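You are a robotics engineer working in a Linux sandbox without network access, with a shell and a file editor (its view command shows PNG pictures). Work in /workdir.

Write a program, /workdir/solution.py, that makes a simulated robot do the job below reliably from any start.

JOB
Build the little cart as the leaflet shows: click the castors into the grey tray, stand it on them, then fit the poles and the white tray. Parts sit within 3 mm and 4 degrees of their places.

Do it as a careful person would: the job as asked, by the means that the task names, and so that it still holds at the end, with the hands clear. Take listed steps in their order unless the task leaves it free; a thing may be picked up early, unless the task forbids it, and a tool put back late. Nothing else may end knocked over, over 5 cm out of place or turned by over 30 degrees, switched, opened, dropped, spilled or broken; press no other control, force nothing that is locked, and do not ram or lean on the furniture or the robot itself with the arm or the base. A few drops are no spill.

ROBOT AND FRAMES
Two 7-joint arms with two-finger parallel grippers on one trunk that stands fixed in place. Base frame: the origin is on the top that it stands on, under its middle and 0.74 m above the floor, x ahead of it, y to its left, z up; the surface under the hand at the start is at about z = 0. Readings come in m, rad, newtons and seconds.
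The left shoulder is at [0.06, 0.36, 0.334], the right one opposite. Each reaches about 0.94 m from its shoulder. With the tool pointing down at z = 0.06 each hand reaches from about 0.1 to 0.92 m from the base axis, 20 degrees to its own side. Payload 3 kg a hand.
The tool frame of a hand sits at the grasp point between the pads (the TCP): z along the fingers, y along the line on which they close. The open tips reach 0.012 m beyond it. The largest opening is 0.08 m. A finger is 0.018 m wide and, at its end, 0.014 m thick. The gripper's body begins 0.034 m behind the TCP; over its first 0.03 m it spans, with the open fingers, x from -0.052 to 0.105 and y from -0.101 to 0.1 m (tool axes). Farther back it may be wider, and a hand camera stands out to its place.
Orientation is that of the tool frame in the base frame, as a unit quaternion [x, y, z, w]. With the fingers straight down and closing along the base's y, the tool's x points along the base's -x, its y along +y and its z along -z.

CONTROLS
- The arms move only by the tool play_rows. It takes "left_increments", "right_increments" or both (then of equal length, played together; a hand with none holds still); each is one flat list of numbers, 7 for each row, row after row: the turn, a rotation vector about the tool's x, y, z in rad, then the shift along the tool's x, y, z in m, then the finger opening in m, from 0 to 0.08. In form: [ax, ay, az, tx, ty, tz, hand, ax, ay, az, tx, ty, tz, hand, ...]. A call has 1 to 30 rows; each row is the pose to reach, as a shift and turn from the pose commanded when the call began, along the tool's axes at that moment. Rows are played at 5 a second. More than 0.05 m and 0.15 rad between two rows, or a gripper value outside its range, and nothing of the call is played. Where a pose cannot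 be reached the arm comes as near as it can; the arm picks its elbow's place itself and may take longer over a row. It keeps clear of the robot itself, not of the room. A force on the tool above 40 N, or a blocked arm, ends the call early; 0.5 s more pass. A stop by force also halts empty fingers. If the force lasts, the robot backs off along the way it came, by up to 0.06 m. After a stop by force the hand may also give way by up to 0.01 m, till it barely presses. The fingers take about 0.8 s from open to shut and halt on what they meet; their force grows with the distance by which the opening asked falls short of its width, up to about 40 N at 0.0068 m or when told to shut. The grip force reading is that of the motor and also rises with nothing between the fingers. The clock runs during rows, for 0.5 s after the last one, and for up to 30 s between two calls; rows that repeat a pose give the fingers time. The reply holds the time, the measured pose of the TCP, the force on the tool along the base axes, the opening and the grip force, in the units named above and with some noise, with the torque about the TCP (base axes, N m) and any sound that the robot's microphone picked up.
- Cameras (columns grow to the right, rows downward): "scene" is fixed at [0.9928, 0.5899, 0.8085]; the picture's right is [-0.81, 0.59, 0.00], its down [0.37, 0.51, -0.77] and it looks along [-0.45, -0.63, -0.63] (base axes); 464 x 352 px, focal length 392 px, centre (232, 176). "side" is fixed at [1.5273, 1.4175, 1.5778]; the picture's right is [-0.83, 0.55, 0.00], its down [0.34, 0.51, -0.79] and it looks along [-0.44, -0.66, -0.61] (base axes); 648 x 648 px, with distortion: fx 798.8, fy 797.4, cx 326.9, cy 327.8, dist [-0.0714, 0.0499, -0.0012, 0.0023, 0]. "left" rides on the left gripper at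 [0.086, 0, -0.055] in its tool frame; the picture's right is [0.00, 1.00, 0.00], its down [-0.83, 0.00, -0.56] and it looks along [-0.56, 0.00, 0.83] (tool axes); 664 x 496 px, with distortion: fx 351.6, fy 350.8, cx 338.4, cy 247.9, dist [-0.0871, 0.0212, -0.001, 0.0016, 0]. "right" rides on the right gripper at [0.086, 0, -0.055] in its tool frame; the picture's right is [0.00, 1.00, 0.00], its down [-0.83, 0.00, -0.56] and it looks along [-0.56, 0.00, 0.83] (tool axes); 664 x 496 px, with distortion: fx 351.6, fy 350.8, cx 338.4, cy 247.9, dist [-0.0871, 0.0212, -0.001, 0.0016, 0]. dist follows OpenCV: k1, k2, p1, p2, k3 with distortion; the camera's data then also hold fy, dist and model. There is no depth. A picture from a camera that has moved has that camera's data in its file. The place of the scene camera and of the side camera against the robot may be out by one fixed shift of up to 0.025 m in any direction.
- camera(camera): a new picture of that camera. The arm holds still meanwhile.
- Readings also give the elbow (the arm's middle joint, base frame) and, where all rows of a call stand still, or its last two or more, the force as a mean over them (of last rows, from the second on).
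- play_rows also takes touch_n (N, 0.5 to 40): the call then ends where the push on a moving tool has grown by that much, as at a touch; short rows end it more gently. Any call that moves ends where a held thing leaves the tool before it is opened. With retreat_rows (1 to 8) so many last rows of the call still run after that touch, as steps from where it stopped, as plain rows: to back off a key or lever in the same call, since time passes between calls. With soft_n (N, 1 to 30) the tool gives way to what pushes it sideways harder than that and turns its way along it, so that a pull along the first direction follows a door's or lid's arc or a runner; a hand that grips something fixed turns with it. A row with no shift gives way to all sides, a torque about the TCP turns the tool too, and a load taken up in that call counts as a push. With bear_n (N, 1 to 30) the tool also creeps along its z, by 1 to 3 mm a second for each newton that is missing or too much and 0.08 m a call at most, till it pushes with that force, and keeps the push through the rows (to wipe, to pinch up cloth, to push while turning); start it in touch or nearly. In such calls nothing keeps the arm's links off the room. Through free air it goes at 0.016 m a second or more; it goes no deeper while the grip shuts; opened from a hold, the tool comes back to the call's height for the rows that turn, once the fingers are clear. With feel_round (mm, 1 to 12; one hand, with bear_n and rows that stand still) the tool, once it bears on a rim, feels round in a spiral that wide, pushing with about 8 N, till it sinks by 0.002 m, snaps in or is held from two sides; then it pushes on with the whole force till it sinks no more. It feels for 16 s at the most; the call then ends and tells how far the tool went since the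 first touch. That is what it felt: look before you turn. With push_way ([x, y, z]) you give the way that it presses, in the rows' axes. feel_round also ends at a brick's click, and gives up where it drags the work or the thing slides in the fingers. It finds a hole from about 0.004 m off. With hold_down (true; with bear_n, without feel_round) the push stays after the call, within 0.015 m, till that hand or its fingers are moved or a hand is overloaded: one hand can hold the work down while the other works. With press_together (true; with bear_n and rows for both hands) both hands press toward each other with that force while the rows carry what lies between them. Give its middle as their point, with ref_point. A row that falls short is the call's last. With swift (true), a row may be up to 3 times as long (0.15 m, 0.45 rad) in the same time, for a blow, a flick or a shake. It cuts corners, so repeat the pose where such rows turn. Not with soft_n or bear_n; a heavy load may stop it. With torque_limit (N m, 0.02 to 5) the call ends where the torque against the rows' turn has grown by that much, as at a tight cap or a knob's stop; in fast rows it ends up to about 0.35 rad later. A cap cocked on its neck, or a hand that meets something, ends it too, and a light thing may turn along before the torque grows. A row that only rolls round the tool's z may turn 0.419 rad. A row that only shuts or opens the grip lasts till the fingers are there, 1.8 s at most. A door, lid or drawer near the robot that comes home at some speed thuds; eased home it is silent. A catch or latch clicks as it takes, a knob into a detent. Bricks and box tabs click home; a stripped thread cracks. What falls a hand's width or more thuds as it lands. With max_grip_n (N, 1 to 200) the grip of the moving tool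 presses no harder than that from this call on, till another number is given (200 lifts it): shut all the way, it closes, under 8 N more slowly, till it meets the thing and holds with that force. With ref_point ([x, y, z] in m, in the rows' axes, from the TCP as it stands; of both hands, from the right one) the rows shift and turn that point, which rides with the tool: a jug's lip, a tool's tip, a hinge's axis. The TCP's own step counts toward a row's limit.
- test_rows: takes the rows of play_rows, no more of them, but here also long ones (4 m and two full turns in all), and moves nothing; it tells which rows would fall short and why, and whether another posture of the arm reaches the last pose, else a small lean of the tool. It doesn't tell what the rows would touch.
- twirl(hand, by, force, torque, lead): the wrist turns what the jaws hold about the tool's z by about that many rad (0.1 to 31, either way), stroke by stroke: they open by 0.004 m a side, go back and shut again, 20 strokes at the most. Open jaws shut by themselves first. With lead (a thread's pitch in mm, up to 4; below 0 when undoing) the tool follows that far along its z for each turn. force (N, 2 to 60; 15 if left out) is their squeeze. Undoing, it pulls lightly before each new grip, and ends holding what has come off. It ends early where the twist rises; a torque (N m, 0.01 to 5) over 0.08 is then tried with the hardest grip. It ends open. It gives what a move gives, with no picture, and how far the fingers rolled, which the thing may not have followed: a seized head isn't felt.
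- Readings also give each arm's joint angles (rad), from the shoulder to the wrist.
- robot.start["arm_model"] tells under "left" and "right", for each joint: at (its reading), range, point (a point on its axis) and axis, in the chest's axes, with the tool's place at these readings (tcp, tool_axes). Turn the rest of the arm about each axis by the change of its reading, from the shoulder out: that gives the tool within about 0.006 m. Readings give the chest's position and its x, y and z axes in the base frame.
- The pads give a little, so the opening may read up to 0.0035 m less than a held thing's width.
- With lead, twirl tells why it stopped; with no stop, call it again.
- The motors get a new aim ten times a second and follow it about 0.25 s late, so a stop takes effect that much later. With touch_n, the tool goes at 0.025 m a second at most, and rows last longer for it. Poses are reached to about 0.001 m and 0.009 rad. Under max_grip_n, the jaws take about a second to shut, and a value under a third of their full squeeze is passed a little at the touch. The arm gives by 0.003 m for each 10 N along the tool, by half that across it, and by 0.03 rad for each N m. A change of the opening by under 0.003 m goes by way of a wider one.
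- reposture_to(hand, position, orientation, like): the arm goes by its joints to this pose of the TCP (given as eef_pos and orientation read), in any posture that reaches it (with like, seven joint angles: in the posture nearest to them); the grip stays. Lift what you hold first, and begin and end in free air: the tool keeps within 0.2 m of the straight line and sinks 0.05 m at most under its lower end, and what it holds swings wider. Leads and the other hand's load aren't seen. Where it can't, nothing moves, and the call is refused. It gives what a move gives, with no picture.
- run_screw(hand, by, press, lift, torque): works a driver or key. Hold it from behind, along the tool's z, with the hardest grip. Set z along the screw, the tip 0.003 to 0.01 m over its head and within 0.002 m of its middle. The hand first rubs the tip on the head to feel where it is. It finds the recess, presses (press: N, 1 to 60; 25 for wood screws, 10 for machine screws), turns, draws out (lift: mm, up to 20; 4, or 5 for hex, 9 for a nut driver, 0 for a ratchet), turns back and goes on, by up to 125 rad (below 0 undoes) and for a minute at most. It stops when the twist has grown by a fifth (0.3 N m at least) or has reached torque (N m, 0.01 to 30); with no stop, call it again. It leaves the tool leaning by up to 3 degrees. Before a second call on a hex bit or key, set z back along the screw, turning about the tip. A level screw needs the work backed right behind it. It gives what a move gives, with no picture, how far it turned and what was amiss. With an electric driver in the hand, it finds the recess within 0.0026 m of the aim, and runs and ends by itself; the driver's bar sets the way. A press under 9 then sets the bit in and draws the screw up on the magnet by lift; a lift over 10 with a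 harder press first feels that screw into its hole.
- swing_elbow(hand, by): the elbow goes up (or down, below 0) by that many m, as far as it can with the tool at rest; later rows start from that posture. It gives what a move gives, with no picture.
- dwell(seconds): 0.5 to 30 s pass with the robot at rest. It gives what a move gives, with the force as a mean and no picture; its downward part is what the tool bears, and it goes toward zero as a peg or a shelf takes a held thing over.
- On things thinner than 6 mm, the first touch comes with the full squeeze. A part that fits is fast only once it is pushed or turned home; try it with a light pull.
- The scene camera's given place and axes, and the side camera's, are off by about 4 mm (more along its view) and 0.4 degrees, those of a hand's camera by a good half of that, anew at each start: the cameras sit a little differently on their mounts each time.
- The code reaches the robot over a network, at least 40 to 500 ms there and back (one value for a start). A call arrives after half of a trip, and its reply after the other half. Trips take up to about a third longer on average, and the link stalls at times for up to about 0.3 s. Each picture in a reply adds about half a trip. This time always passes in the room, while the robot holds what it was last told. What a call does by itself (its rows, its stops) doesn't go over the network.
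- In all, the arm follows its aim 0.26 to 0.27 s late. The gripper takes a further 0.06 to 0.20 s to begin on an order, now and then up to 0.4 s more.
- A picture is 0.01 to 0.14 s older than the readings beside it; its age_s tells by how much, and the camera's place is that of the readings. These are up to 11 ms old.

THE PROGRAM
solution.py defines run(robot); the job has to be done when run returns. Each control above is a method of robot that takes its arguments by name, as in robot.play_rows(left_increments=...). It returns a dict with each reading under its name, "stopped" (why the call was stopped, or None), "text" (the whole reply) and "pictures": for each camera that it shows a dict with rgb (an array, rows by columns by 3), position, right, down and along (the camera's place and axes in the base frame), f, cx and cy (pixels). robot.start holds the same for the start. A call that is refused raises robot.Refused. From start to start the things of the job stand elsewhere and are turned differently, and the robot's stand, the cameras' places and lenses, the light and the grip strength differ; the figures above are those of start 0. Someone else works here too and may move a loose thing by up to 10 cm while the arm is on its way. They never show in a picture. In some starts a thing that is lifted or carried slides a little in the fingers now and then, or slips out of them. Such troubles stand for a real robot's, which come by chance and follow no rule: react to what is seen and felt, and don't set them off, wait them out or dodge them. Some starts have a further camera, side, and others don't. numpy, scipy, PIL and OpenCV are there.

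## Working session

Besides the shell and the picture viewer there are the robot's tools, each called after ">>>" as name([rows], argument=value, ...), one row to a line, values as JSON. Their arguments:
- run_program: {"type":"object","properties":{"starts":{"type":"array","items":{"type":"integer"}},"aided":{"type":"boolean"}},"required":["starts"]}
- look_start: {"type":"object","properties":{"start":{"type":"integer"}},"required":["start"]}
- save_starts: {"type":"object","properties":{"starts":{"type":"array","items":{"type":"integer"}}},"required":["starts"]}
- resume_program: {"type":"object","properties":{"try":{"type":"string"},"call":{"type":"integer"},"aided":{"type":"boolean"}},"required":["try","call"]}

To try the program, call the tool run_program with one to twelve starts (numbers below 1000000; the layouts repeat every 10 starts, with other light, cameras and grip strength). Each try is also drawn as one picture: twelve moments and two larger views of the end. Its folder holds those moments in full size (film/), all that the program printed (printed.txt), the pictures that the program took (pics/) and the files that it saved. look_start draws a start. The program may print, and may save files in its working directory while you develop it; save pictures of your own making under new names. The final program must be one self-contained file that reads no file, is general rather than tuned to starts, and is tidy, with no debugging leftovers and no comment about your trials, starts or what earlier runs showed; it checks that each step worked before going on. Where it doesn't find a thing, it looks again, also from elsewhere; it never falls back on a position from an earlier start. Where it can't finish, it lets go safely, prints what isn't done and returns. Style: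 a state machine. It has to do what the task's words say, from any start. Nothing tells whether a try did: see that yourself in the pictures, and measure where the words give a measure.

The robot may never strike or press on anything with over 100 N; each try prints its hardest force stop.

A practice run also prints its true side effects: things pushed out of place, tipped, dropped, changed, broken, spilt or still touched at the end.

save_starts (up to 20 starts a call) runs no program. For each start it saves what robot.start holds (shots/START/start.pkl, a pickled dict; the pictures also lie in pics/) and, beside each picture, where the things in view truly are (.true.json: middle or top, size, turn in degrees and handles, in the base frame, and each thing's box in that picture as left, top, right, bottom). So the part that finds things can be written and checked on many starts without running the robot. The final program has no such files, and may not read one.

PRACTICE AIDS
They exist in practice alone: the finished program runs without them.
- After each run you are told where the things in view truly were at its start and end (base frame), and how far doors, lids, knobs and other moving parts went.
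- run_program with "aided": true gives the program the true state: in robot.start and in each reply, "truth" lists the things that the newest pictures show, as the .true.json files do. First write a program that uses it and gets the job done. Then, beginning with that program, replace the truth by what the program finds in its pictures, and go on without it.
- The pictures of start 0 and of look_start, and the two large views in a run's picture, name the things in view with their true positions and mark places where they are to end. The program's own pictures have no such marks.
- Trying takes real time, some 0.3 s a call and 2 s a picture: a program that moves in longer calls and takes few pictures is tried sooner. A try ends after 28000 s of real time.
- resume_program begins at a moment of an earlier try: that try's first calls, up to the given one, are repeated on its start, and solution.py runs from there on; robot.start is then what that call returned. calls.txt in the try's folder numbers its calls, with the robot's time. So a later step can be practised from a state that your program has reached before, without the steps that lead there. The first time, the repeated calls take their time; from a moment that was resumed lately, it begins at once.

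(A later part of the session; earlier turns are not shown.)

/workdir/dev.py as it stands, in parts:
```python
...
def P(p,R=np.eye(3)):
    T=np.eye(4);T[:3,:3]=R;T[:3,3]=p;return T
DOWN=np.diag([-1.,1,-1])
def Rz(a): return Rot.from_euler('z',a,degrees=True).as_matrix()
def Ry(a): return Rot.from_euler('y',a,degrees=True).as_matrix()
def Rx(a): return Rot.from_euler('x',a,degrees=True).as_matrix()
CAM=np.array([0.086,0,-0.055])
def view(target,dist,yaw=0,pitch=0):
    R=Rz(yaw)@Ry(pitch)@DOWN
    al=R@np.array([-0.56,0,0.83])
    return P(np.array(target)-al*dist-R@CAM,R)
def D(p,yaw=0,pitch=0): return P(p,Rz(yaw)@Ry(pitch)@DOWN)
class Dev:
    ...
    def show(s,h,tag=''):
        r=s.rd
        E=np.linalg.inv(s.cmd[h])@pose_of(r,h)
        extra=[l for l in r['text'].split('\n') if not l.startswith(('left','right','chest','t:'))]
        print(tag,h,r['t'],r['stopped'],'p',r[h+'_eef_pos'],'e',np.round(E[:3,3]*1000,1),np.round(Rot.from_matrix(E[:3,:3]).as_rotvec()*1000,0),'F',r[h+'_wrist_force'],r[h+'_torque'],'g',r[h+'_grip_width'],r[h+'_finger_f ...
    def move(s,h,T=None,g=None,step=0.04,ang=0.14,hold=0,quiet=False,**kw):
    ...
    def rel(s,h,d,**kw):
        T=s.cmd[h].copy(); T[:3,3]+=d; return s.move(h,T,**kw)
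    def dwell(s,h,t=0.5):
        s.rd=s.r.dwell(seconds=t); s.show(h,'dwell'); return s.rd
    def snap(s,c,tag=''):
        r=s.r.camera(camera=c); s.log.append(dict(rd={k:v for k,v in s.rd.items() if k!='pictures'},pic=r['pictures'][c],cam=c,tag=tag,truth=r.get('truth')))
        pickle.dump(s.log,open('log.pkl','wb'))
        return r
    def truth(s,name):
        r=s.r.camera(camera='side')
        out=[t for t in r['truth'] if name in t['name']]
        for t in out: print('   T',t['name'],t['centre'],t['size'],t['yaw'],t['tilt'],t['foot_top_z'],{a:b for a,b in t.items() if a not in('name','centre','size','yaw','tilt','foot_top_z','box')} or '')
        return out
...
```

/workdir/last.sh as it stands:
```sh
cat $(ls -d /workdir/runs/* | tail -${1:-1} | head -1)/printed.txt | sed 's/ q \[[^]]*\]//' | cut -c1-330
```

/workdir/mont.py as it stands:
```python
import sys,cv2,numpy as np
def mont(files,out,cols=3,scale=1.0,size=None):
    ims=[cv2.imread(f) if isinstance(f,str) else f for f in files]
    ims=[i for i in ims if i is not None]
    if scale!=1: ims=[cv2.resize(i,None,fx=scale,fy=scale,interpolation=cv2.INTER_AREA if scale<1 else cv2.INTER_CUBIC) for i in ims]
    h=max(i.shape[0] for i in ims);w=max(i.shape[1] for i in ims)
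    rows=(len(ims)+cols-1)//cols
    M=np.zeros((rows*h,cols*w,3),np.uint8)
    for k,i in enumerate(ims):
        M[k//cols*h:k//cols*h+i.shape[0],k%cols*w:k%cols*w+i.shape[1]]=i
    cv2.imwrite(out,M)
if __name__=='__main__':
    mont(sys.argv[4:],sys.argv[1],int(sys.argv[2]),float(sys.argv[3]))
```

>>> run_program(starts=[2], aided=true)

```text
start 2: the program ran to its end; ended at 192 s after 74 calls; force stops 0; side effects: none; picture: runs/006_start2/film.png
truly, at the start (base frame, m): grey cart tray middle [0.483, -0.058, 0.021], turned 84.0 degrees; cart pole middle [0.465, -0.443, 0.099], turned 0.0 degrees; cart pole middle [0.465, -0.363, 0.099], turned 0.0 degrees; cart pole middle [0.395, -0.443, 0.099], turned 0.0 degrees; cart pole middle [0.395, -0.363, 0.099], turned 0.0 degrees; white cart tray middle [0.567, 0.244, 0.021], turned 4.0 degrees; castor middle [0.615, -0.443, 0.043], turned 90.0 degrees; castor middle [0.615, -0.363, 0.043], turned 90.0 degrees; castor middle [0.535, -0.443, 0.043], turned 90.0 degrees; castor middle [0.535, -0.363, 0.043], turned 90.0 degrees; cart parts board middle [0.51, -0.403, 0.02], turned 90.0 degrees
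truly, at the end (base frame, m): grey cart tray middle [0.416, -0.133, 0.021], turned 124.0 degrees; cart pole middle [0.465, -0.443, 0.099], turned 0.0 degrees; cart pole middle [0.465, -0.363, 0.099], turned 0.0 degrees; cart pole middle [0.395, -0.443, 0.099], turned 0.0 degrees; cart pole middle [0.395, -0.363, 0.099], turned 0.0 degrees; white cart tray middle [0.567, 0.244, 0.021], turned 4.0 degrees; castor middle [0.451, 0.074, 0.021], turned 85.0 degrees; castor middle [0.54, -0.19, 0.06], turned 84.0 degrees; castor middle [0.283, 0.059, 0.021], turned 84.0 degrees; castor middle [0.309, -0.221, 0.018], turned 14.0 degrees; cart leaflet middle [0.164, -0.012, 0.133], turned 93.0 degrees; cart parts board middle [0.51, -0.403, 0.02], turned 90.0 degrees
0.041, 0.059] 84.0 0 [0.03, 0.089] 
   T castor [0.283, 0.059, 0.021] [0.036, 0.041, 0.059] 84.0 98 [-0.003, 0.046] 
   T castor [0.309, -0.221, 0.018] [0.036, 0.041, 0.059] 14.0 90 [0.0, 0.036] 
   T grey cart tray [0.416, -0.133, 0.021] [0.28, 0.19, 0.042] 124.0 0 [0.0, 0.042] 
dwell right 163.6 None p [0.3851, -0.1748, 0.2175] e [-0.5  0.3 -0.3] [-0. -0. -0.] F [0.0, 0.5, 0.0] [-0.04, -0.01, 0.01] g 0.0556 0.0 q [-0.1, -0.42, 0.66, 2.75, 0.36, 0.77, -2.79] 
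 right 166.9 None p [0.5223, -0.0621, 0.1998] e [-0.   0.5  0.2] [-1. -1.  0.] F [0.0, -0.3, 0.3] [-0.01, 0.0, -0.01] g 0.0295 0.0 q [-0.21, 0.26, 0.8, 2.2, -0.26, 0.78, -0.71] 
 right 168.6 None p [0.5222, -0.0622, 0.0584] e [0.1 0.6 1.6] [-4. -1.  0.] F [0.6, 0.7, -0.2] [-0.01, -0.03, 0.01] g 0.0295 0.1 q [-0.04, 0.58, 0.57, 2.17, -0.61, 0.55, -0.48] 
dwell right 172.4 None p [0.5223, -0.0624, 0.0587] e [0.3 0.5 1.3] [-1. -1.  0.] F [1.1, 0.4, 0.2] [0.02, 0.0, -0.04] g 0.0295 0.1 q [-0.04, 0.58, 0.57, 2.17, -0.61, 0.54, -0.48] 
 right 175.0 None p [0.5227, -0.0622, 0.0352] e [ 0.   0.1 -0.2] [-1. -1.  0.] F [0.5, 0.5, 0.0] [0.02, -0.01, 0.01] g 0.0295 0.0 q [-0.0, 0.64, 0.52, 2.15, -0.65, 0.51, -0.45] 
 right 176.5 None p [0.5227, -0.0623, 0.0353] e [0.1 0.1 0.7] [-1. -1.  0.] F [0.4, 0.2, 0.7] [0.02, 0.01, 0.04] g 0.0295 0.1 q [-0.0, 0.64, 0.52, 2.15, -0.65, 0.51, -0.45] 
 right 178.5 None p [0.5227, -0.0622, 0.0361] e [ 0.   0.1 -0.1] [-1. -1.  0.] F [-0.4, 0.3, -0.3] [-0.02, 0.0, 0.01] g 0.0 21.8 q [-0.0, 0.64, 0.52, 2.15, -0.65, 0.51, -0.45] 
 right 181.4 None p [0.5222, -0.0631, 0.0857] e [1.  0.5 0.3] [-1. -1.  3.] F [0.3, -0.1, -0.5] [0.04, -0.02, 0.0] g 0.0 21.8 q [-0.08, 0.52, 0.62, 2.19, -0.55, 0.58, -0.52] 
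dwell right 185.2 None p [0.5222, -0.0629, 0.0855] e [0.8 0.5 0.5] [-1. -1.  0.] F [0.9, -0.1, -0.2] [-0.03, 0.04, -0.02] g 0.0 22.0 q [-0.08, 0.52, 0.62, 2.19, -0.55, 0.58, -0.52] 
   T grey cart tray [0.416, -0.133, 0.021] [0.28, 0.19, 0.042] 124.0 0 [0.0, 0.042] 
 right 188.5 None p [0.5225, -0.0627, 0.0358] e [0.5 0.2 0.2] [-1. -1.  0.] F [-0.3, 0.3, 0.4] [0.02, -0.02, 0.03] g 0.0 22.1 q [0.0, 0.63, 0.52, 2.15, -0.64, 0.51, -0.46] 
 right 190.6 None p [0.5225, -0.0628, 0.0358] e [0.6 0.2 0.2] [-1. -1.  0.] F [-0.4, 0.1, 0.2] [-0.04, 0.0, 0.01] g 0.0299 0.1 q [0.0, 0.63, 0.52, 2.15, -0.64, 0.51, -0.46] 
 right 192.0 None p [0.523, -0.0625, 0.1353] e [ 0.3 -0.3  0.7] [-0. -3.  3.] F [-0.2, -0.6, 0.3] [-0.03, 0.01, -0.01] g 0.0299 0.1 q [-0.17, 0.42, 0.73, 2.21, -0.45, 0.66, -0.59]
```

```bash
cd /workdir && sh last.sh | head -22
```

```text
 right 25.8 None p [0.5452, -0.1853, 0.0851] e [-0.4 -0.5 -0.1] [-2. -4.  3.] F [0.5, -0.3, -1.1] [0.02, -0.02, -0.02] g 0.0356 27.7 
 right 28.5 stopped in row 3 (right hand): it sank and bears again, or is held from two sides; the commanded pose is now the measured one p [0.5458, -0.185, 0.0713] e [-0.2 -1.2 13.7] [ 6. -2.  1.] F [-0.6, 0.1, -0.3] [0.03, -0.02, -0.03] g 0.0356 28.4 ['the right tool went since the first touch: [0.0001, 0.0001, -0.0008]', 'hea
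   T castor [0.615, -0.443, 0.043] [0.036, 0.041, 0.059] 90.0 0 [0.013, 0.072] 
   T castor [0.542, -0.181, 0.06] [0.036, 0.041, 0.059] 44.0 0 [0.03, 0.089] 
   T castor [0.535, -0.443, 0.043] [0.036, 0.041, 0.059] 90.0 0 [0.013, 0.072] 
   T castor [0.535, -0.363, 0.043] [0.036, 0.041, 0.059] 90.0 0 [0.013, 0.072] 
 right 31.0 None p [0.5457, -0.1852, 0.0713] e [ 0.3 -0.7  0. ] [ 0.  0. -1.] F [-0.3, 0.6, 0.0] [-0.01, 0.02, -0.09] g 0.0356 28.7 
 right 33.1 None p [0.5442, -0.1863, 0.0715] e [-0.2  0.1 -0.2] [0. 1. 3.] F [-1.4, -0.3, 0.5] [0.0, -0.02, -0.08] g 0.0356 28.1 
 right 35.1 None p [0.5441, -0.1867, 0.0715] e [ 0.1 -0.4 -0.2] [-2.  2.  3.] F [0.3, 0.1, -0.1] [0.0, -0.03, -0.09] g 0.0356 28.4 
 right 37.5 None p [0.543, -0.1872, 0.0715] e [-0.6 -0.6 -0.2] [0. 2. 8.] F [0.2, -0.3, 0.6] [-0.02, 0.03, -0.31] g 0.0356 28.1 
 right 62.0 None p [0.5716, 0.0581, 0.0854] e [ 2.  -0.7 -0.4] [ 2.  2. -5.] F [0.2, -0.4, -0.7] [0.01, 0.0, -0.02] g 0.0355 28.0 
 right 82.1 None p [0.5718, 0.0579, 0.0402] e [ 2.2 -0.5 44.8] [ 4.  6. 21.] F [1.1, 0.2, 9.1] [-0.03, -0.1, 0.03] g 0.0355 27.5 ['the right tool went since the first touch: [0.0001, -0.0011, -0.0001]']
 right 106.7 None p [0.4118, 0.0717, 0.0802] e [-0.4  2.5  4.8] [ -0.  -6. -21.] F [-0.3, 0.9, -0.5] [0.03, -0.03, -0.01] g 0.0357 28.2 
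 right 126.5 None p [0.4106, 0.0719, 0.0387] e [-1.6  2.4 46.3] [ -2.  -2. -13.] F [0.6, -2.2, 9.5] [-0.09, -0.02, -0.02] g 0.0357 28.0 ['the right tool went since the first touch: [-0.0005, -0.0002, 0.0]']
 right 149.6 None p [0.3878, -0.1733, 0.0814] e [1.4 0.6 3.6] [-2. -2. -9.] F [-0.2, -0.5, 0.0] [-0.05, 0.03, 0.01] g 0.0357 28.0 
 right 155.5 stopped in row 3 (right hand): it sank and bears again, or is held from two sides; the commanded pose is now the measured one p [0.3856, -0.1745, 0.0672] e [-0.7  2.  17.8] [-4. -8. -7.] F [-0.4, -0.3, 1.6] [-0.02, 0.02, 0.02] g 0.0357 27.8 ['the right tool went since the first touch: [-0.0023, -0.0016, -0.011]', 's
   T castor [0.451, 0.074, 0.021] [0.036, 0.041, 0.059] 85.0 93 [-0.002, 0.043] 
   T castor [0.54, -0.19, 0.06] [0.036, 0.041, 0.059] 84.0 0 [0.03, 0.089] 
   T castor [0.283, 0.059, 0.021] [0.036, 0.041, 0.059] 84.0 98 [-0.003, 0.046] 
   T castor [0.309, -0.221, 0.018] [0.036, 0.041, 0.059] 14.0 90 [0.0, 0.036] 
   T grey cart tray [0.416, -0.133, 0.021] [0.28, 0.19, 0.042] 124.0 0 [0.0, 0.042] 
dwell right 163.6 None p [0.3851, -0.1748, 0.2175] e [-0.5  0.3 -0.3] [-0. -0. -0.] F [0.0, 0.5, 0.0] [-0.04, -0.01, 0.01] g 0.0556 0.0 
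```

```bash
cd /workdir
cat > solution.py <<'E'
import sys; sys.path.insert(0,'/workdir')
from dev import *
def run(robot):
    d=Dev(robot)
    d.move('left',D([0.45,0.3,0.35],0),quiet=True)
    c=np.array([0.483,-0.058,0]);yaw=84
    h='right'
    d.move(h,D([0.5,-0.3,0.3],45),quiet=True)
    p=c+Rz(yaw)@[0,-0.04,0]
    d.move(h,D(p+[0,0,0.2],yaw),g=0.03,quiet=True)
    d.move(h,D(p+[0,0,0.06],yaw),quiet=True)
    d.dwell(h,3)
    d.move(h,D(p+[0,0,0.035],yaw),touch_n=3,step=0.003)
    d.rel(h,[0,0,0.001],hold=2)
    d.move(h,g=0,hold=3)
    d.rel(h,[0,0,0.05],step=0.005)
    d.dwell(h,3)
    d.truth('grey'); d.snap('right','rib')
    d.move(h,D([0.52,0.0,0.22],90),step=0.02)
    d.move(h,P([0.52,0.0,0.22],Rx(90)@Rz(90)@DOWN),step=0.02,ang=0.08)
    d.dwell(h,3)
    d.truth('grey')
    d.move('left',D([0.48,0.25,0.3],-90))
    RL=Rx(-90)@Rz(-90)@DOWN
    d.move('left',P([0.48,0.25,0.22],RL))
    d.snap('left','inside')
    d.move('left',P([0.48,0.15,0.26],RL))
    d.snap('left','inside')
    d.move('left',P([0.575,0.1,0.22],RL),g=0.04)
    d.snap('left','inside');d.snap('side')
    d.move('left',P([0.573,0.027,0.22],RL),step=0.005,touch_n=3)
    d.snap('left','wall')
    d.move('left',g=0,hold=3)
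    d.show('right')
    d.move('right',g=0.04,hold=3)
    d.rel('right',[0,-0.08,0.0])
    d.dwell('left',3);d.truth('grey')
    d.move('right',D([0.5,-0.3,0.35],90))
    d.move('left',D([0.573,0.0,0.2],-90),step=0.02,ang=0.08)
    d.dwell('left',3);d.truth('grey')
    d.move('left',D([0.573,-0.06,0.06],-90),step=0.02)
    d.move('left',D([0.573,-0.06,0.0],-90),step=0.005,touch_n=5)
    d.truth('grey')
    d.move('left',g=0.04,hold=3)
    d.rel('left',[0,0,0.15]); d.truth('grey')
    d.move('left',view([0.48,-0.06,0.04],0.3,0,34),g=0.08); d.snap('left','top')
    d.move('left',view([0.559,0.064,0.04],0.13,0,34)); d.snap('left','top')
    d.move('left',view([0.559,0.064,0.04],0.15,0,0)); d.snap('left','top')
    # white
    c=np.array([0.567,0.244,0]);yaw=4
    p=c+Rz(yaw)@[0,0.0935,0]
    d.move('left',D(p+[0,0,0.2],yaw),g=0.04)
    d.move('left',D(p+[0,0,0.06],yaw),g=0.04);d.dwell('left',3)
    d.move('left',D(p+[0,0,0.0],yaw),step=0.005,touch_n=3)
    d.rel('left',[0,0,0.002]); d.move('left',g=0,hold=3)
    d.rel('left',[0,0,0.05],step=0.005);d.dwell('left',3);d.truth('white');d.snap('left','wheld')
    d.rel('left',[0,-0.1,0.2],step=0.02)
    d.move('left',P([0.52,0.1,0.34],Rx(-70)@DOWN),step=0.02,ang=0.08);d.truth('white')
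    d.move('right',view([0.52,0.1,0.25],0.33,90,-56),g=0.08); d.snap('right','under')
    d.move('right',view([0.60,0.1,0.20],0.2,90,-56),g=0.08); d.snap('right','under')
E
```

```text
(no output)
```

>>> run_program(starts=[2], aided=true)

```text
start 2: the program ran to its end; ended at 133 s after 64 calls; force stops 0; side effects: tr high is still touched; picture: runs/007_start2/film.png
truly, at the start (base frame, m): grey cart tray middle [0.483, -0.058, 0.021], turned 84.0 degrees; cart pole middle [0.465, -0.443, 0.099], turned 0.0 degrees; cart pole middle [0.465, -0.363, 0.099], turned 0.0 degrees; cart pole middle [0.395, -0.443, 0.099], turned 0.0 degrees; cart pole middle [0.395, -0.363, 0.099], turned 0.0 degrees; white cart tray middle [0.567, 0.244, 0.021], turned 4.0 degrees; castor middle [0.615, -0.443, 0.043], turned 90.0 degrees; castor middle [0.615, -0.363, 0.043], turned 90.0 degrees; castor middle [0.535, -0.443, 0.043], turned 90.0 degrees; castor middle [0.535, -0.363, 0.043], turned 90.0 degrees; cart parts board middle [0.51, -0.403, 0.02], turned 90.0 degrees
truly, at the end (base frame, m): grey cart tray middle [0.48, -0.059, 0.021], turned -90.0 degrees; cart pole middle [0.465, -0.443, 0.099], turned 0.0 degrees; cart pole middle [0.465, -0.363, 0.099], turned 0.0 degrees; cart pole middle [0.395, -0.443, 0.099], turned 0.0 degrees; cart pole middle [0.395, -0.363, 0.099], turned 0.0 degrees; white cart tray middle [0.52, 0.053, 0.423], turned 0.0 degrees; castor middle [0.615, -0.443, 0.043], turned 90.0 degrees; castor middle [0.615, -0.363, 0.043], turned 90.0 degrees; castor middle [0.535, -0.443, 0.043], turned 90.0 degrees; castor middle [0.535, -0.363, 0.043], turned 90.0 degrees; cart leaflet middle [0.181, -0.009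, 0.133], turned 96.0 degrees
99 0.2 q [1.52, 0.91, -1.56, 2.29, 1.04, 1.15, -0.58] 
 left 102.8 None p [0.5593, 0.3384, 0.061] e [ 1.1  1.2 -1. ] [-4.  2. -2.] F [0.6, 0.0, 0.9] [-0.02, 0.04, -0.01] g 0.0399 0.1 q [1.3, 1.01, -1.19, 2.27, 1.32, 0.95, -0.7] 
dwell left 106.6 None p [0.5592, 0.3385, 0.0611] e [ 1.2  1.3 -1.1] [-4. -0. -2.] F [0.5, -0.6, 0.2] [0.01, 0.0, 0.0] g 0.0399 0.0 q [1.3, 1.01, -1.19, 2.27, 1.32, 0.95, -0.7] 
 left 109.0 stopped in row 8 (left hand): the force on the tool changed by as much as was asked; the commanded pose now lies on the row's line, as far along as the tool got p [0.5606, 0.3382, 0.0324] e [ -0.2   0.9 -32.4] [-2. -0. -2.] F [0.0, -0.6, -0.1] [-0.05, -0.05, 0.01] g 0.0399 0.0 q [1.25, 1.04, -1.11, 2.24, 1.37, 0.91, -0.72] ["stopped in row 8 (left hand): the force on the tool changed by as much as was asked; the commanded pose now lies on the row's line, as far along as the tool got"]
 left 110.0 None p [0.5596, 0.3372, 0.0346] e [ 1.1 -0.9 -0.2] [-2. -0.  0.] F [0.4, -0.2, 0.7] [-0.01, -0.03, 0.01] g 0.0399 0.0 q [1.25, 1.04, -1.12, 2.25, 1.36, 0.91, -0.72] 
 left 112.0 None p [0.5597, 0.3373, 0.0343] e [ 1.  -0.8  0.1] [-0.  0. -0.] F [-0.8, -0.4, -0.6] [-0.04, 0.04, -0.01] g 0.004 27.6 q [1.25, 1.04, -1.12, 2.25, 1.36, 0.91, -0.72] 
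 left 115.1 None p [0.5593, 0.3379, 0.083] e [ 1.3 -0.2  1.4] [-2.  2.  0.] F [0.2, -0.2, -2.6] [0.24, 0.01, 0.0] g 0.004 27.6 q [1.34, 0.98, -1.24, 2.28, 1.26, 0.97, -0.68] 
dwell left 118.9 None p [0.5594, 0.3378, 0.0828] e [ 1.2 -0.3  1.6] [-2.  2.  0.] F [-0.3, -0.1, -2.2] [0.22, -0.02, -0.01] g 0.004 28.6 q [1.34, 0.98, -1.24, 2.28, 1.26, 0.96, -0.68] 
   T white cart tray [0.567, 0.245, 0.068] [0.28, 0.19, 0.041] 4.0 0 [0.047, 0.09] 
 left 123.2 None p [0.5586, 0.2368, 0.284] e [ 2.1 -1.3  0.4] [-2.  2.  0.] F [-0.2, 1.2, -2.7] [0.2, 0.04, 0.0] g 0.004 27.9 q [1.75, 0.88, -1.73, 2.18, 0.9, 1.3, -0.32] 
 left 127.2 None p [0.5187, 0.0986, 0.3395] e [ 1.3 -0.   1.5] [ 1. -2. -3.] F [0.2, -0.2, -2.3] [0.09, -0.02, 0.05] g 0.004 27.4 q [1.98, 0.34, -1.85, 2.38, 1.62, 1.47, -0.67] 
   T white cart tray [0.52, 0.054, 0.422] [0.28, 0.19, 0.041] 0.0 70 [0.326, 0.518] 
 right 130.0 None p [0.5217, -0.1378, 0.2897] e [ 1.3 -1.7 -0.4] [4. 3. 7.] F [-1.0, 0.2, -0.6] [0.02, -0.03, 0.03] g 0.0799 0.1 q [-0.6, -0.09, 0.78, 2.4, 1.27, 1.09, -2.19] 
 right 132.4 None p [0.6025, -0.0068, 0.2407] e [-0.  -2.5 -0.3] [ 0. -3.  6.] F [-0.2, -1.2, 0.6] [0.04, -0.01, 0.0] g 0.0799 0.0 q [-0.33, 0.46, 0.83, 2.04, 1.07, 0.64, -2.04]
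```

```bash
cd /workdir && sh last.sh | cut -c1-200 | head -40; R=$(ls -d runs/* | tail -1); python3 mont.py v/a.png 3 1 $(ls $R/pics/*.png | grep -v 000_ | grep -v side)
```

```text
dwell right 13.6 None p [0.5229, -0.0643, 0.0605] e [ 2.1 -0.3 -0.5] [4. 1. 1.] F [-0.4, -0.1, -0.3] [-0.03, -0.01, -0.04] g 0.0303 0.0 
 right 16.2 stopped in row 9 (right hand): the force on the tool changed by as much as was asked; the commanded pose now lies on the row's line, as far along as the tool got p [0.5229, -0.0625, 0.0423
 right 18.4 None p [0.523, -0.0625, 0.0433] e [-0.  -0.1  0. ] [ 3. -0.  1.] F [0.6, 0.4, 0.5] [0.01, -0.01, 0.01] g 0.0303 0.0 
 right 20.5 None p [0.5229, -0.0626, 0.0433] e [ 0.1 -0.   0. ] [-0. -0. -1.] F [-0.5, -0.6, -0.5] [-0.03, 0.02, 0.04] g 0.0037 28.0 
 right 23.5 None p [0.5227, -0.062, 0.0932] e [-0.5  0.3  0.1] [-4.  2.  1.] F [-0.1, 0.3, -2.3] [0.03, -0.08, -0.01] g 0.0037 27.6 
dwell right 27.5 None p [0.5227, -0.0621, 0.0937] e [-0.4  0.2 -0.4] [-6.  0.  1.] F [0.3, -0.4, -2.0] [0.01, -0.07, -0.01] g 0.0037 27.8 
   T grey cart tray [0.483, -0.057, 0.071] [0.28, 0.19, 0.042] 84.0 0 [0.05, 0.093] 
 right 30.9 None p [0.5204, 0.0001, 0.2203] e [-0.1 -0.4 -0.3] [-1. -4. -0.] F [0.7, -0.4, -3.1] [0.02, -0.1, 0.0] g 0.0037 28.3 
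 right 35.8 None p [0.5208, 0.0001, 0.2205] e [-0.5 -0.8  0.1] [ 4. -0.  4.] F [-0.4, -0.5, -2.5] [-0.07, -0.09, -0.01] g 0.0037 27.5 
dwell right 39.6 None p [0.5208, 0.0001, 0.2203] e [-0.3 -0.8  0.1] [2. 2. 4.] F [-0.8, 0.4, -2.3] [-0.07, -0.06, -0.02] g 0.0037 27.2 
   T grey cart tray [0.481, 0.023, 0.221] [0.28, 0.19, 0.042] 7.0 90 [0.081, 0.361] 
 left 43.4 None p [0.4803, 0.2521, 0.2997] e [2.1 0.3 0.3] [1. 1. 8.] F [0.1, 0.9, -0.6] [-0.06, -0.02, -0.01] g 0.0796 0.1 
 left 46.7 None p [0.4809, 0.2515, 0.2206] e [-0.6  0.9 -1.5] [2. 2. 4.] F [0.2, 0.3, -0.6] [-0.03, -0.02, -0.02] g 0.0796 0.0 
 left 48.6 None p [0.4797, 0.1517, 0.261] e [-1.  -0.3 -1.7] [ 4. -0.  0.] F [0.6, 0.3, 0.1] [0.01, 0.01, 0.03] g 0.0796 0.1 
 left 50.6 None p [0.5758, 0.1012, 0.2182] e [ 1.8  0.8 -1.2] [6. 2. 0.] F [-0.2, -0.1, -1.0] [0.02, 0.04, -0.01] g 0.0398 0.0 
 left 55.4 None p [0.5727, 0.0295, 0.2197] e [ 0.3 -0.3 -2.5] [ 4. -0.  0.] F [0.5, -0.3, -0.4] [-0.02, 0.02, 0.03] g 0.0398 0.0 
 left 58.0 None p [0.5732, 0.0298, 0.2198] e [ 0.2  0.2 -2.8] [ 0. -0.  0.] F [2.6, 0.8, 0.1] [-0.03, 0.01, 0.02] g 0.004 28.0 
 right 58.0 None p [0.5202, -0.0, 0.2203] e [-0.3 -0.2 -0. ] [2. 2. 4.] F [-3.2, 0.0, -2.2] [-0.04, -0.12, 0.05] g 0.0037 28.3 
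 right 60.1 None p [0.5202, -0.0, 0.2202] e [-0.2 -0.2 -0. ] [1. 1. 3.] F [-0.4, 0.8, 1.2] [0.01, 0.02, 0.02] g 0.0399 0.0 
 right 61.5 None p [0.5208, -0.0791, 0.2193] e [ 0.7 -0.8  0.9] [2. 2. 4.] F [0.0, 1.4, -0.5] [-0.01, -0.02, 0.01] g 0.0399 0.0 
dwell left 65.4 None p [0.5726, 0.0295, 0.2194] e [ 0.6 -0.4 -2.5] [1. 1. 7.] F [0.2, -0.2, -0.3] [0.04, -0.2, 0.0] g 0.004 28.0 
   T grey cart tray [0.48, 0.022, 0.22] [0.28, 0.19, 0.042] -176.0 90 [0.079, 0.36] 
 right 69.1 None p [0.5012, -0.2998, 0.3497] e [-0.2 -1.2  0.3] [-3. -3.  6.] F [-0.5, -0.1, -0.4] [0.0, 0.02, 0.03] g 0.0399 0.1 
 left 74.0 None p [0.5736, 0.002, 0.1992] e [2.  0.6 0.8] [-11.  -0.   3.] F [-0.1, -0.8, -0.1] [0.01, -0.23, -0.01] g 0.004 27.8 
dwell left 77.8 None p [0.5735, 0.002, 0.1991] e [2.  0.5 0.9] [-8. -3.  3.] F [0.7, 0.7, -0.5] [-0.01, -0.2, 0.01] g 0.004 28.0 
   T grey cart tray [0.481, 0.002, 0.19] [0.28, 0.19, 0.042] -90.0 179 [0.167, 0.213] 
 left 81.5 None p [0.5731, -0.0573, 0.0599] e [2.7 0.1 0.1] [-8. -3.  3.] F [0.9, -0.2, -0.5] [0.0, -0.23, 0.0] g 0.004 28.3 
 left 84.1 stopped in row 9 (left hand): the force on the tool changed by as much as was asked; the commanded pose now lies on the row's line, as far along as the tool got p [0.5728, -0.0582, 0.0284] 
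   T grey cart tray [0.48, -0.059, 0.021] [0.28, 0.19, 0.042] -90.0 180 [0.0, 0.042] 
 left 87.7 None p [0.5728, -0.0582, 0.0281] e [ 0.  -0.   0.3] [ 0.  0. -0.] F [-0.1, 0.2, 1.7] [-0.01, 0.02, 0.0] g 0.0398 0.7 
 left 89.3 None p [0.5734, -0.0616, 0.1773] e [-3.4  0.6  1.1] [-1.  1.  0.] F [-0.5, -0.9, 0.0] [-0.01, 0.0, 0.04] g 0.0398 0.1 
   T grey cart tray [0.48, -0.059, 0.021] [0.28, 0.19, 0.042] -90.0 180 [0.0, 0.042] 
 left 93.1 None p [0.5198, -0.0621, 0.2459] e [ 0.1 -2.1  1. ] [-0. -5. -6.] F [0.0, -0.2, 0.6] [0.01, -0.01, -0.05] g 0.0797 0.0 
 left 95.6 None p [0.6004, 0.0638, 0.0773] e [-0.3 -0.2 -1.2] [ 1.  1. -2.] F [0.5, 0.2, -0.2] [-0.04, 0.01, 0.0] g 0.0797 0.0 
 left 98.2 None p [0.562, 0.0633, 0.1095] e [-1.  -0.7 -0. ] [-0.  2. -4.] F [-0.2, 0.0, -0.2] [0.01, 0.02, 0.01] g 0.0797 0.2 
 left 101.2 None p [0.5593, 0.3365, 0.2007] e [ 1.2 -0.7 -0.7] [-2.  2. -2.] F [0.0, 0.3, -0.1] [0.01, 0.0, 0.02] g 0.0399 0.2 
 left 102.8 None p [0.5593, 0.3384, 0.061] e [ 1.1  1.2 -1. ] [-4.  2. -2.] F [0.6, 0.0, 0.9] [-0.02, 0.04, -0.01] g 0.0399 0.1 
dwell left 106.6 None p [0.5592, 0.3385, 0.0611] e [ 1.2  1.3 -1.1] [-4. -0. -2.] F [0.5, -0.6, 0.2] [0.01, 0.0, 0.0] g 0.0399 0.0 
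 left 109.0 stopped in row 8 (left hand): the force on the tool changed by as much as was asked; the commanded pose now lies on the row's line, as far along as the tool got p [0.5606, 0.3382, 0.0324] 
 left 110.0 None p [0.5596, 0.3372, 0.0346] e [ 1.1 -0.9 -0.2] [-2. -0.  0.] F [0.4, -0.2, 0.7] [-0.01, -0.03, 0.01] g 0.0399 0.0 
```

View /workdir/v/a.png

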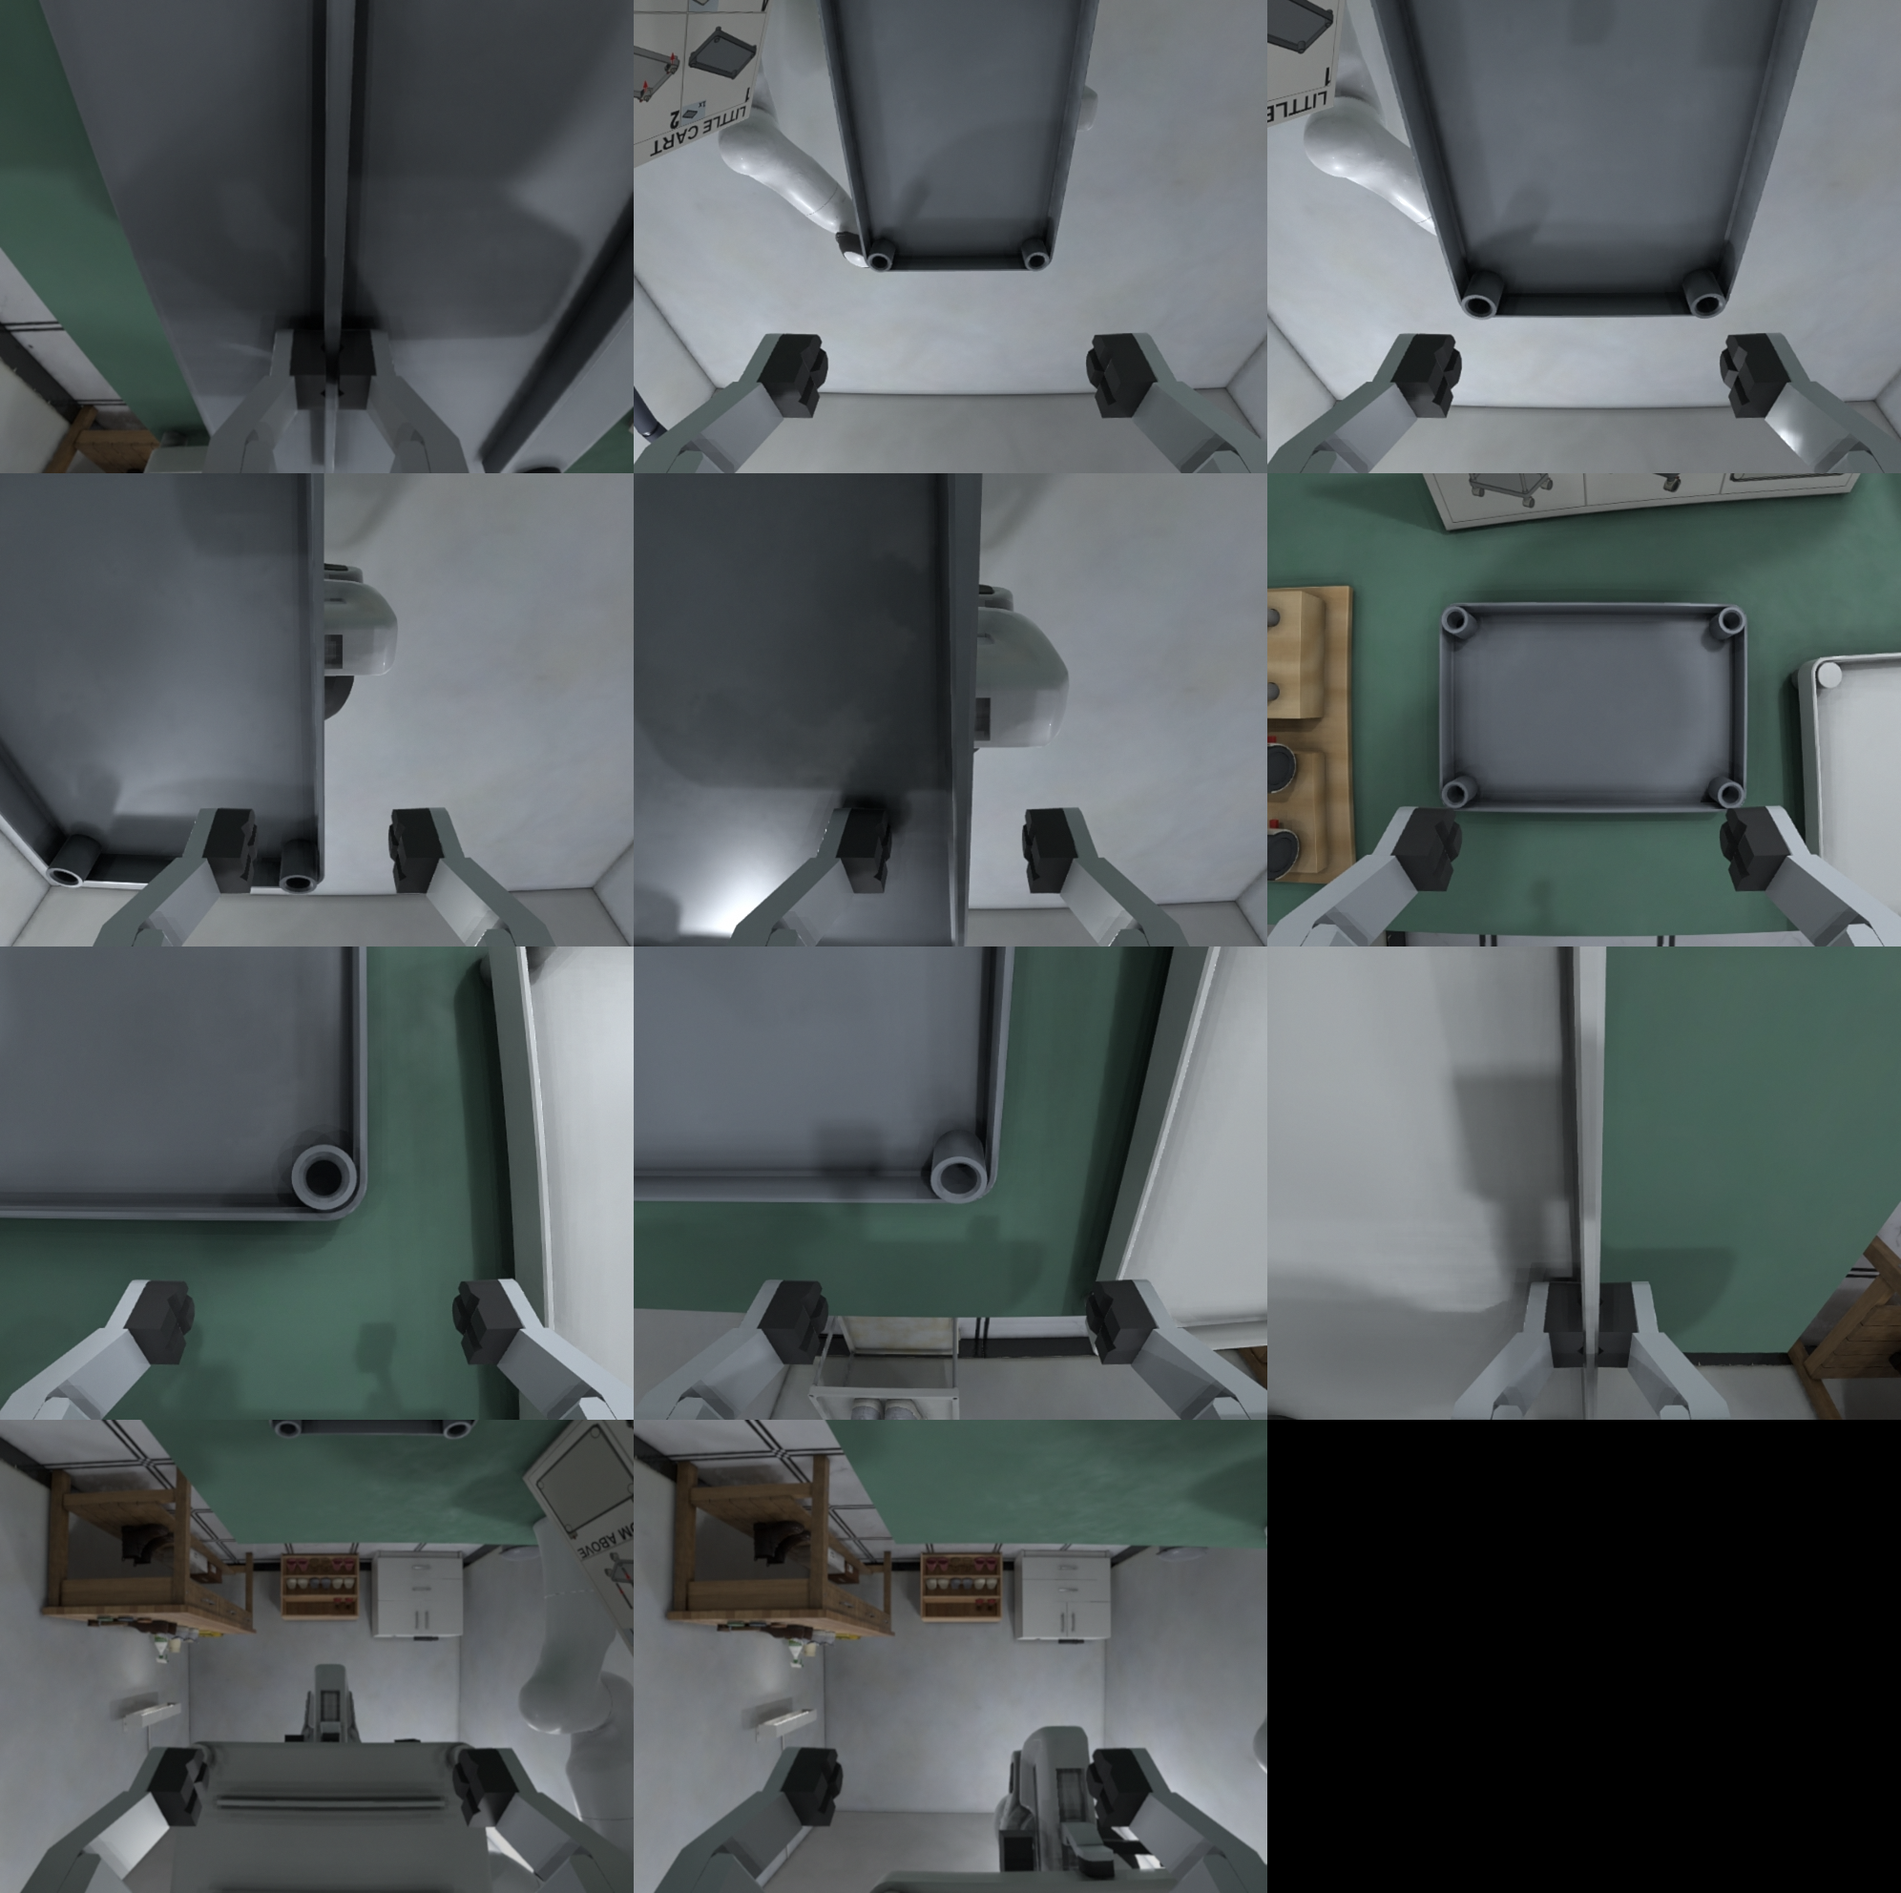

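```bash
cd /workdir
cat > solution.py <<'E'
import sys; sys.path.insert(0,'/workdir')
from dev import *
def cam(pos,yaw,pitch):
    R=Rz(yaw)@Ry(pitch)@DOWN
    return P(np.array(pos)-R@CAM,R)
def run(robot):
    d=Dev(robot)
    def look(h,T,tag):
        d.move(h,T,quiet=True,hold=2); d.snap(h,tag)
    look('left',cam([0.53,0.0,0.47],0,28),'survey')
    look('left',cam([0.53,0.3,0.47],0,28),'survey')
    look('right',cam([0.53,-0.53,0.47],0,28),'survey')
    look('right',cam([0.53,-0.25,0.47],0,28),'survey')
    th=d.log[-1]['truth']+d.log[-2]['truth']+d.log[-3]['truth']
    seen=[]
    for t in th:
        if t['name']=='castor' and t['tilt']>5 and t['centre'] not in seen:
            seen.append(t['centre']); c=t['centre']
            look('right',cam([c[0]-0.03,max(c[1],-0.56),0.32],0,20),'castor')
            look('right',cam([c[0]+0.03,max(c[1],-0.56)+0.1,0.32],0,20),'castor')
    g=[t for t in th if t['name'].startswith('grey')][0]['centre']
    w=[t for t in th if t['name'].startswith('white')][0]['centre']
    for off,yaw,pitch in (([-0.0,0,0.32],0,25),([-0.11,0,0.27],0,0),([0,-0.07,0.35],90,15),([0.10,0,0.27],170,0),([0.0,0,0.33],170,25)):
        look('right',cam(np.array(g)+off,yaw,pitch),'calib')
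    d.move('right',D([0.5,-0.35,0.4],90),quiet=True)
    for off,yaw,pitch in (([-0.0,0,0.36],0,25),([-0.11,0,0.3],0,0),([0,0.07,0.36],-90,15),([0.10,0,0.3],-150,0)):
        look('left',cam(np.array(w)+off,yaw,pitch),'calib')
    d.move('left',D([0.45,0.3,0.4],-45),quiet=True)
E
```

```text
(no output)
```

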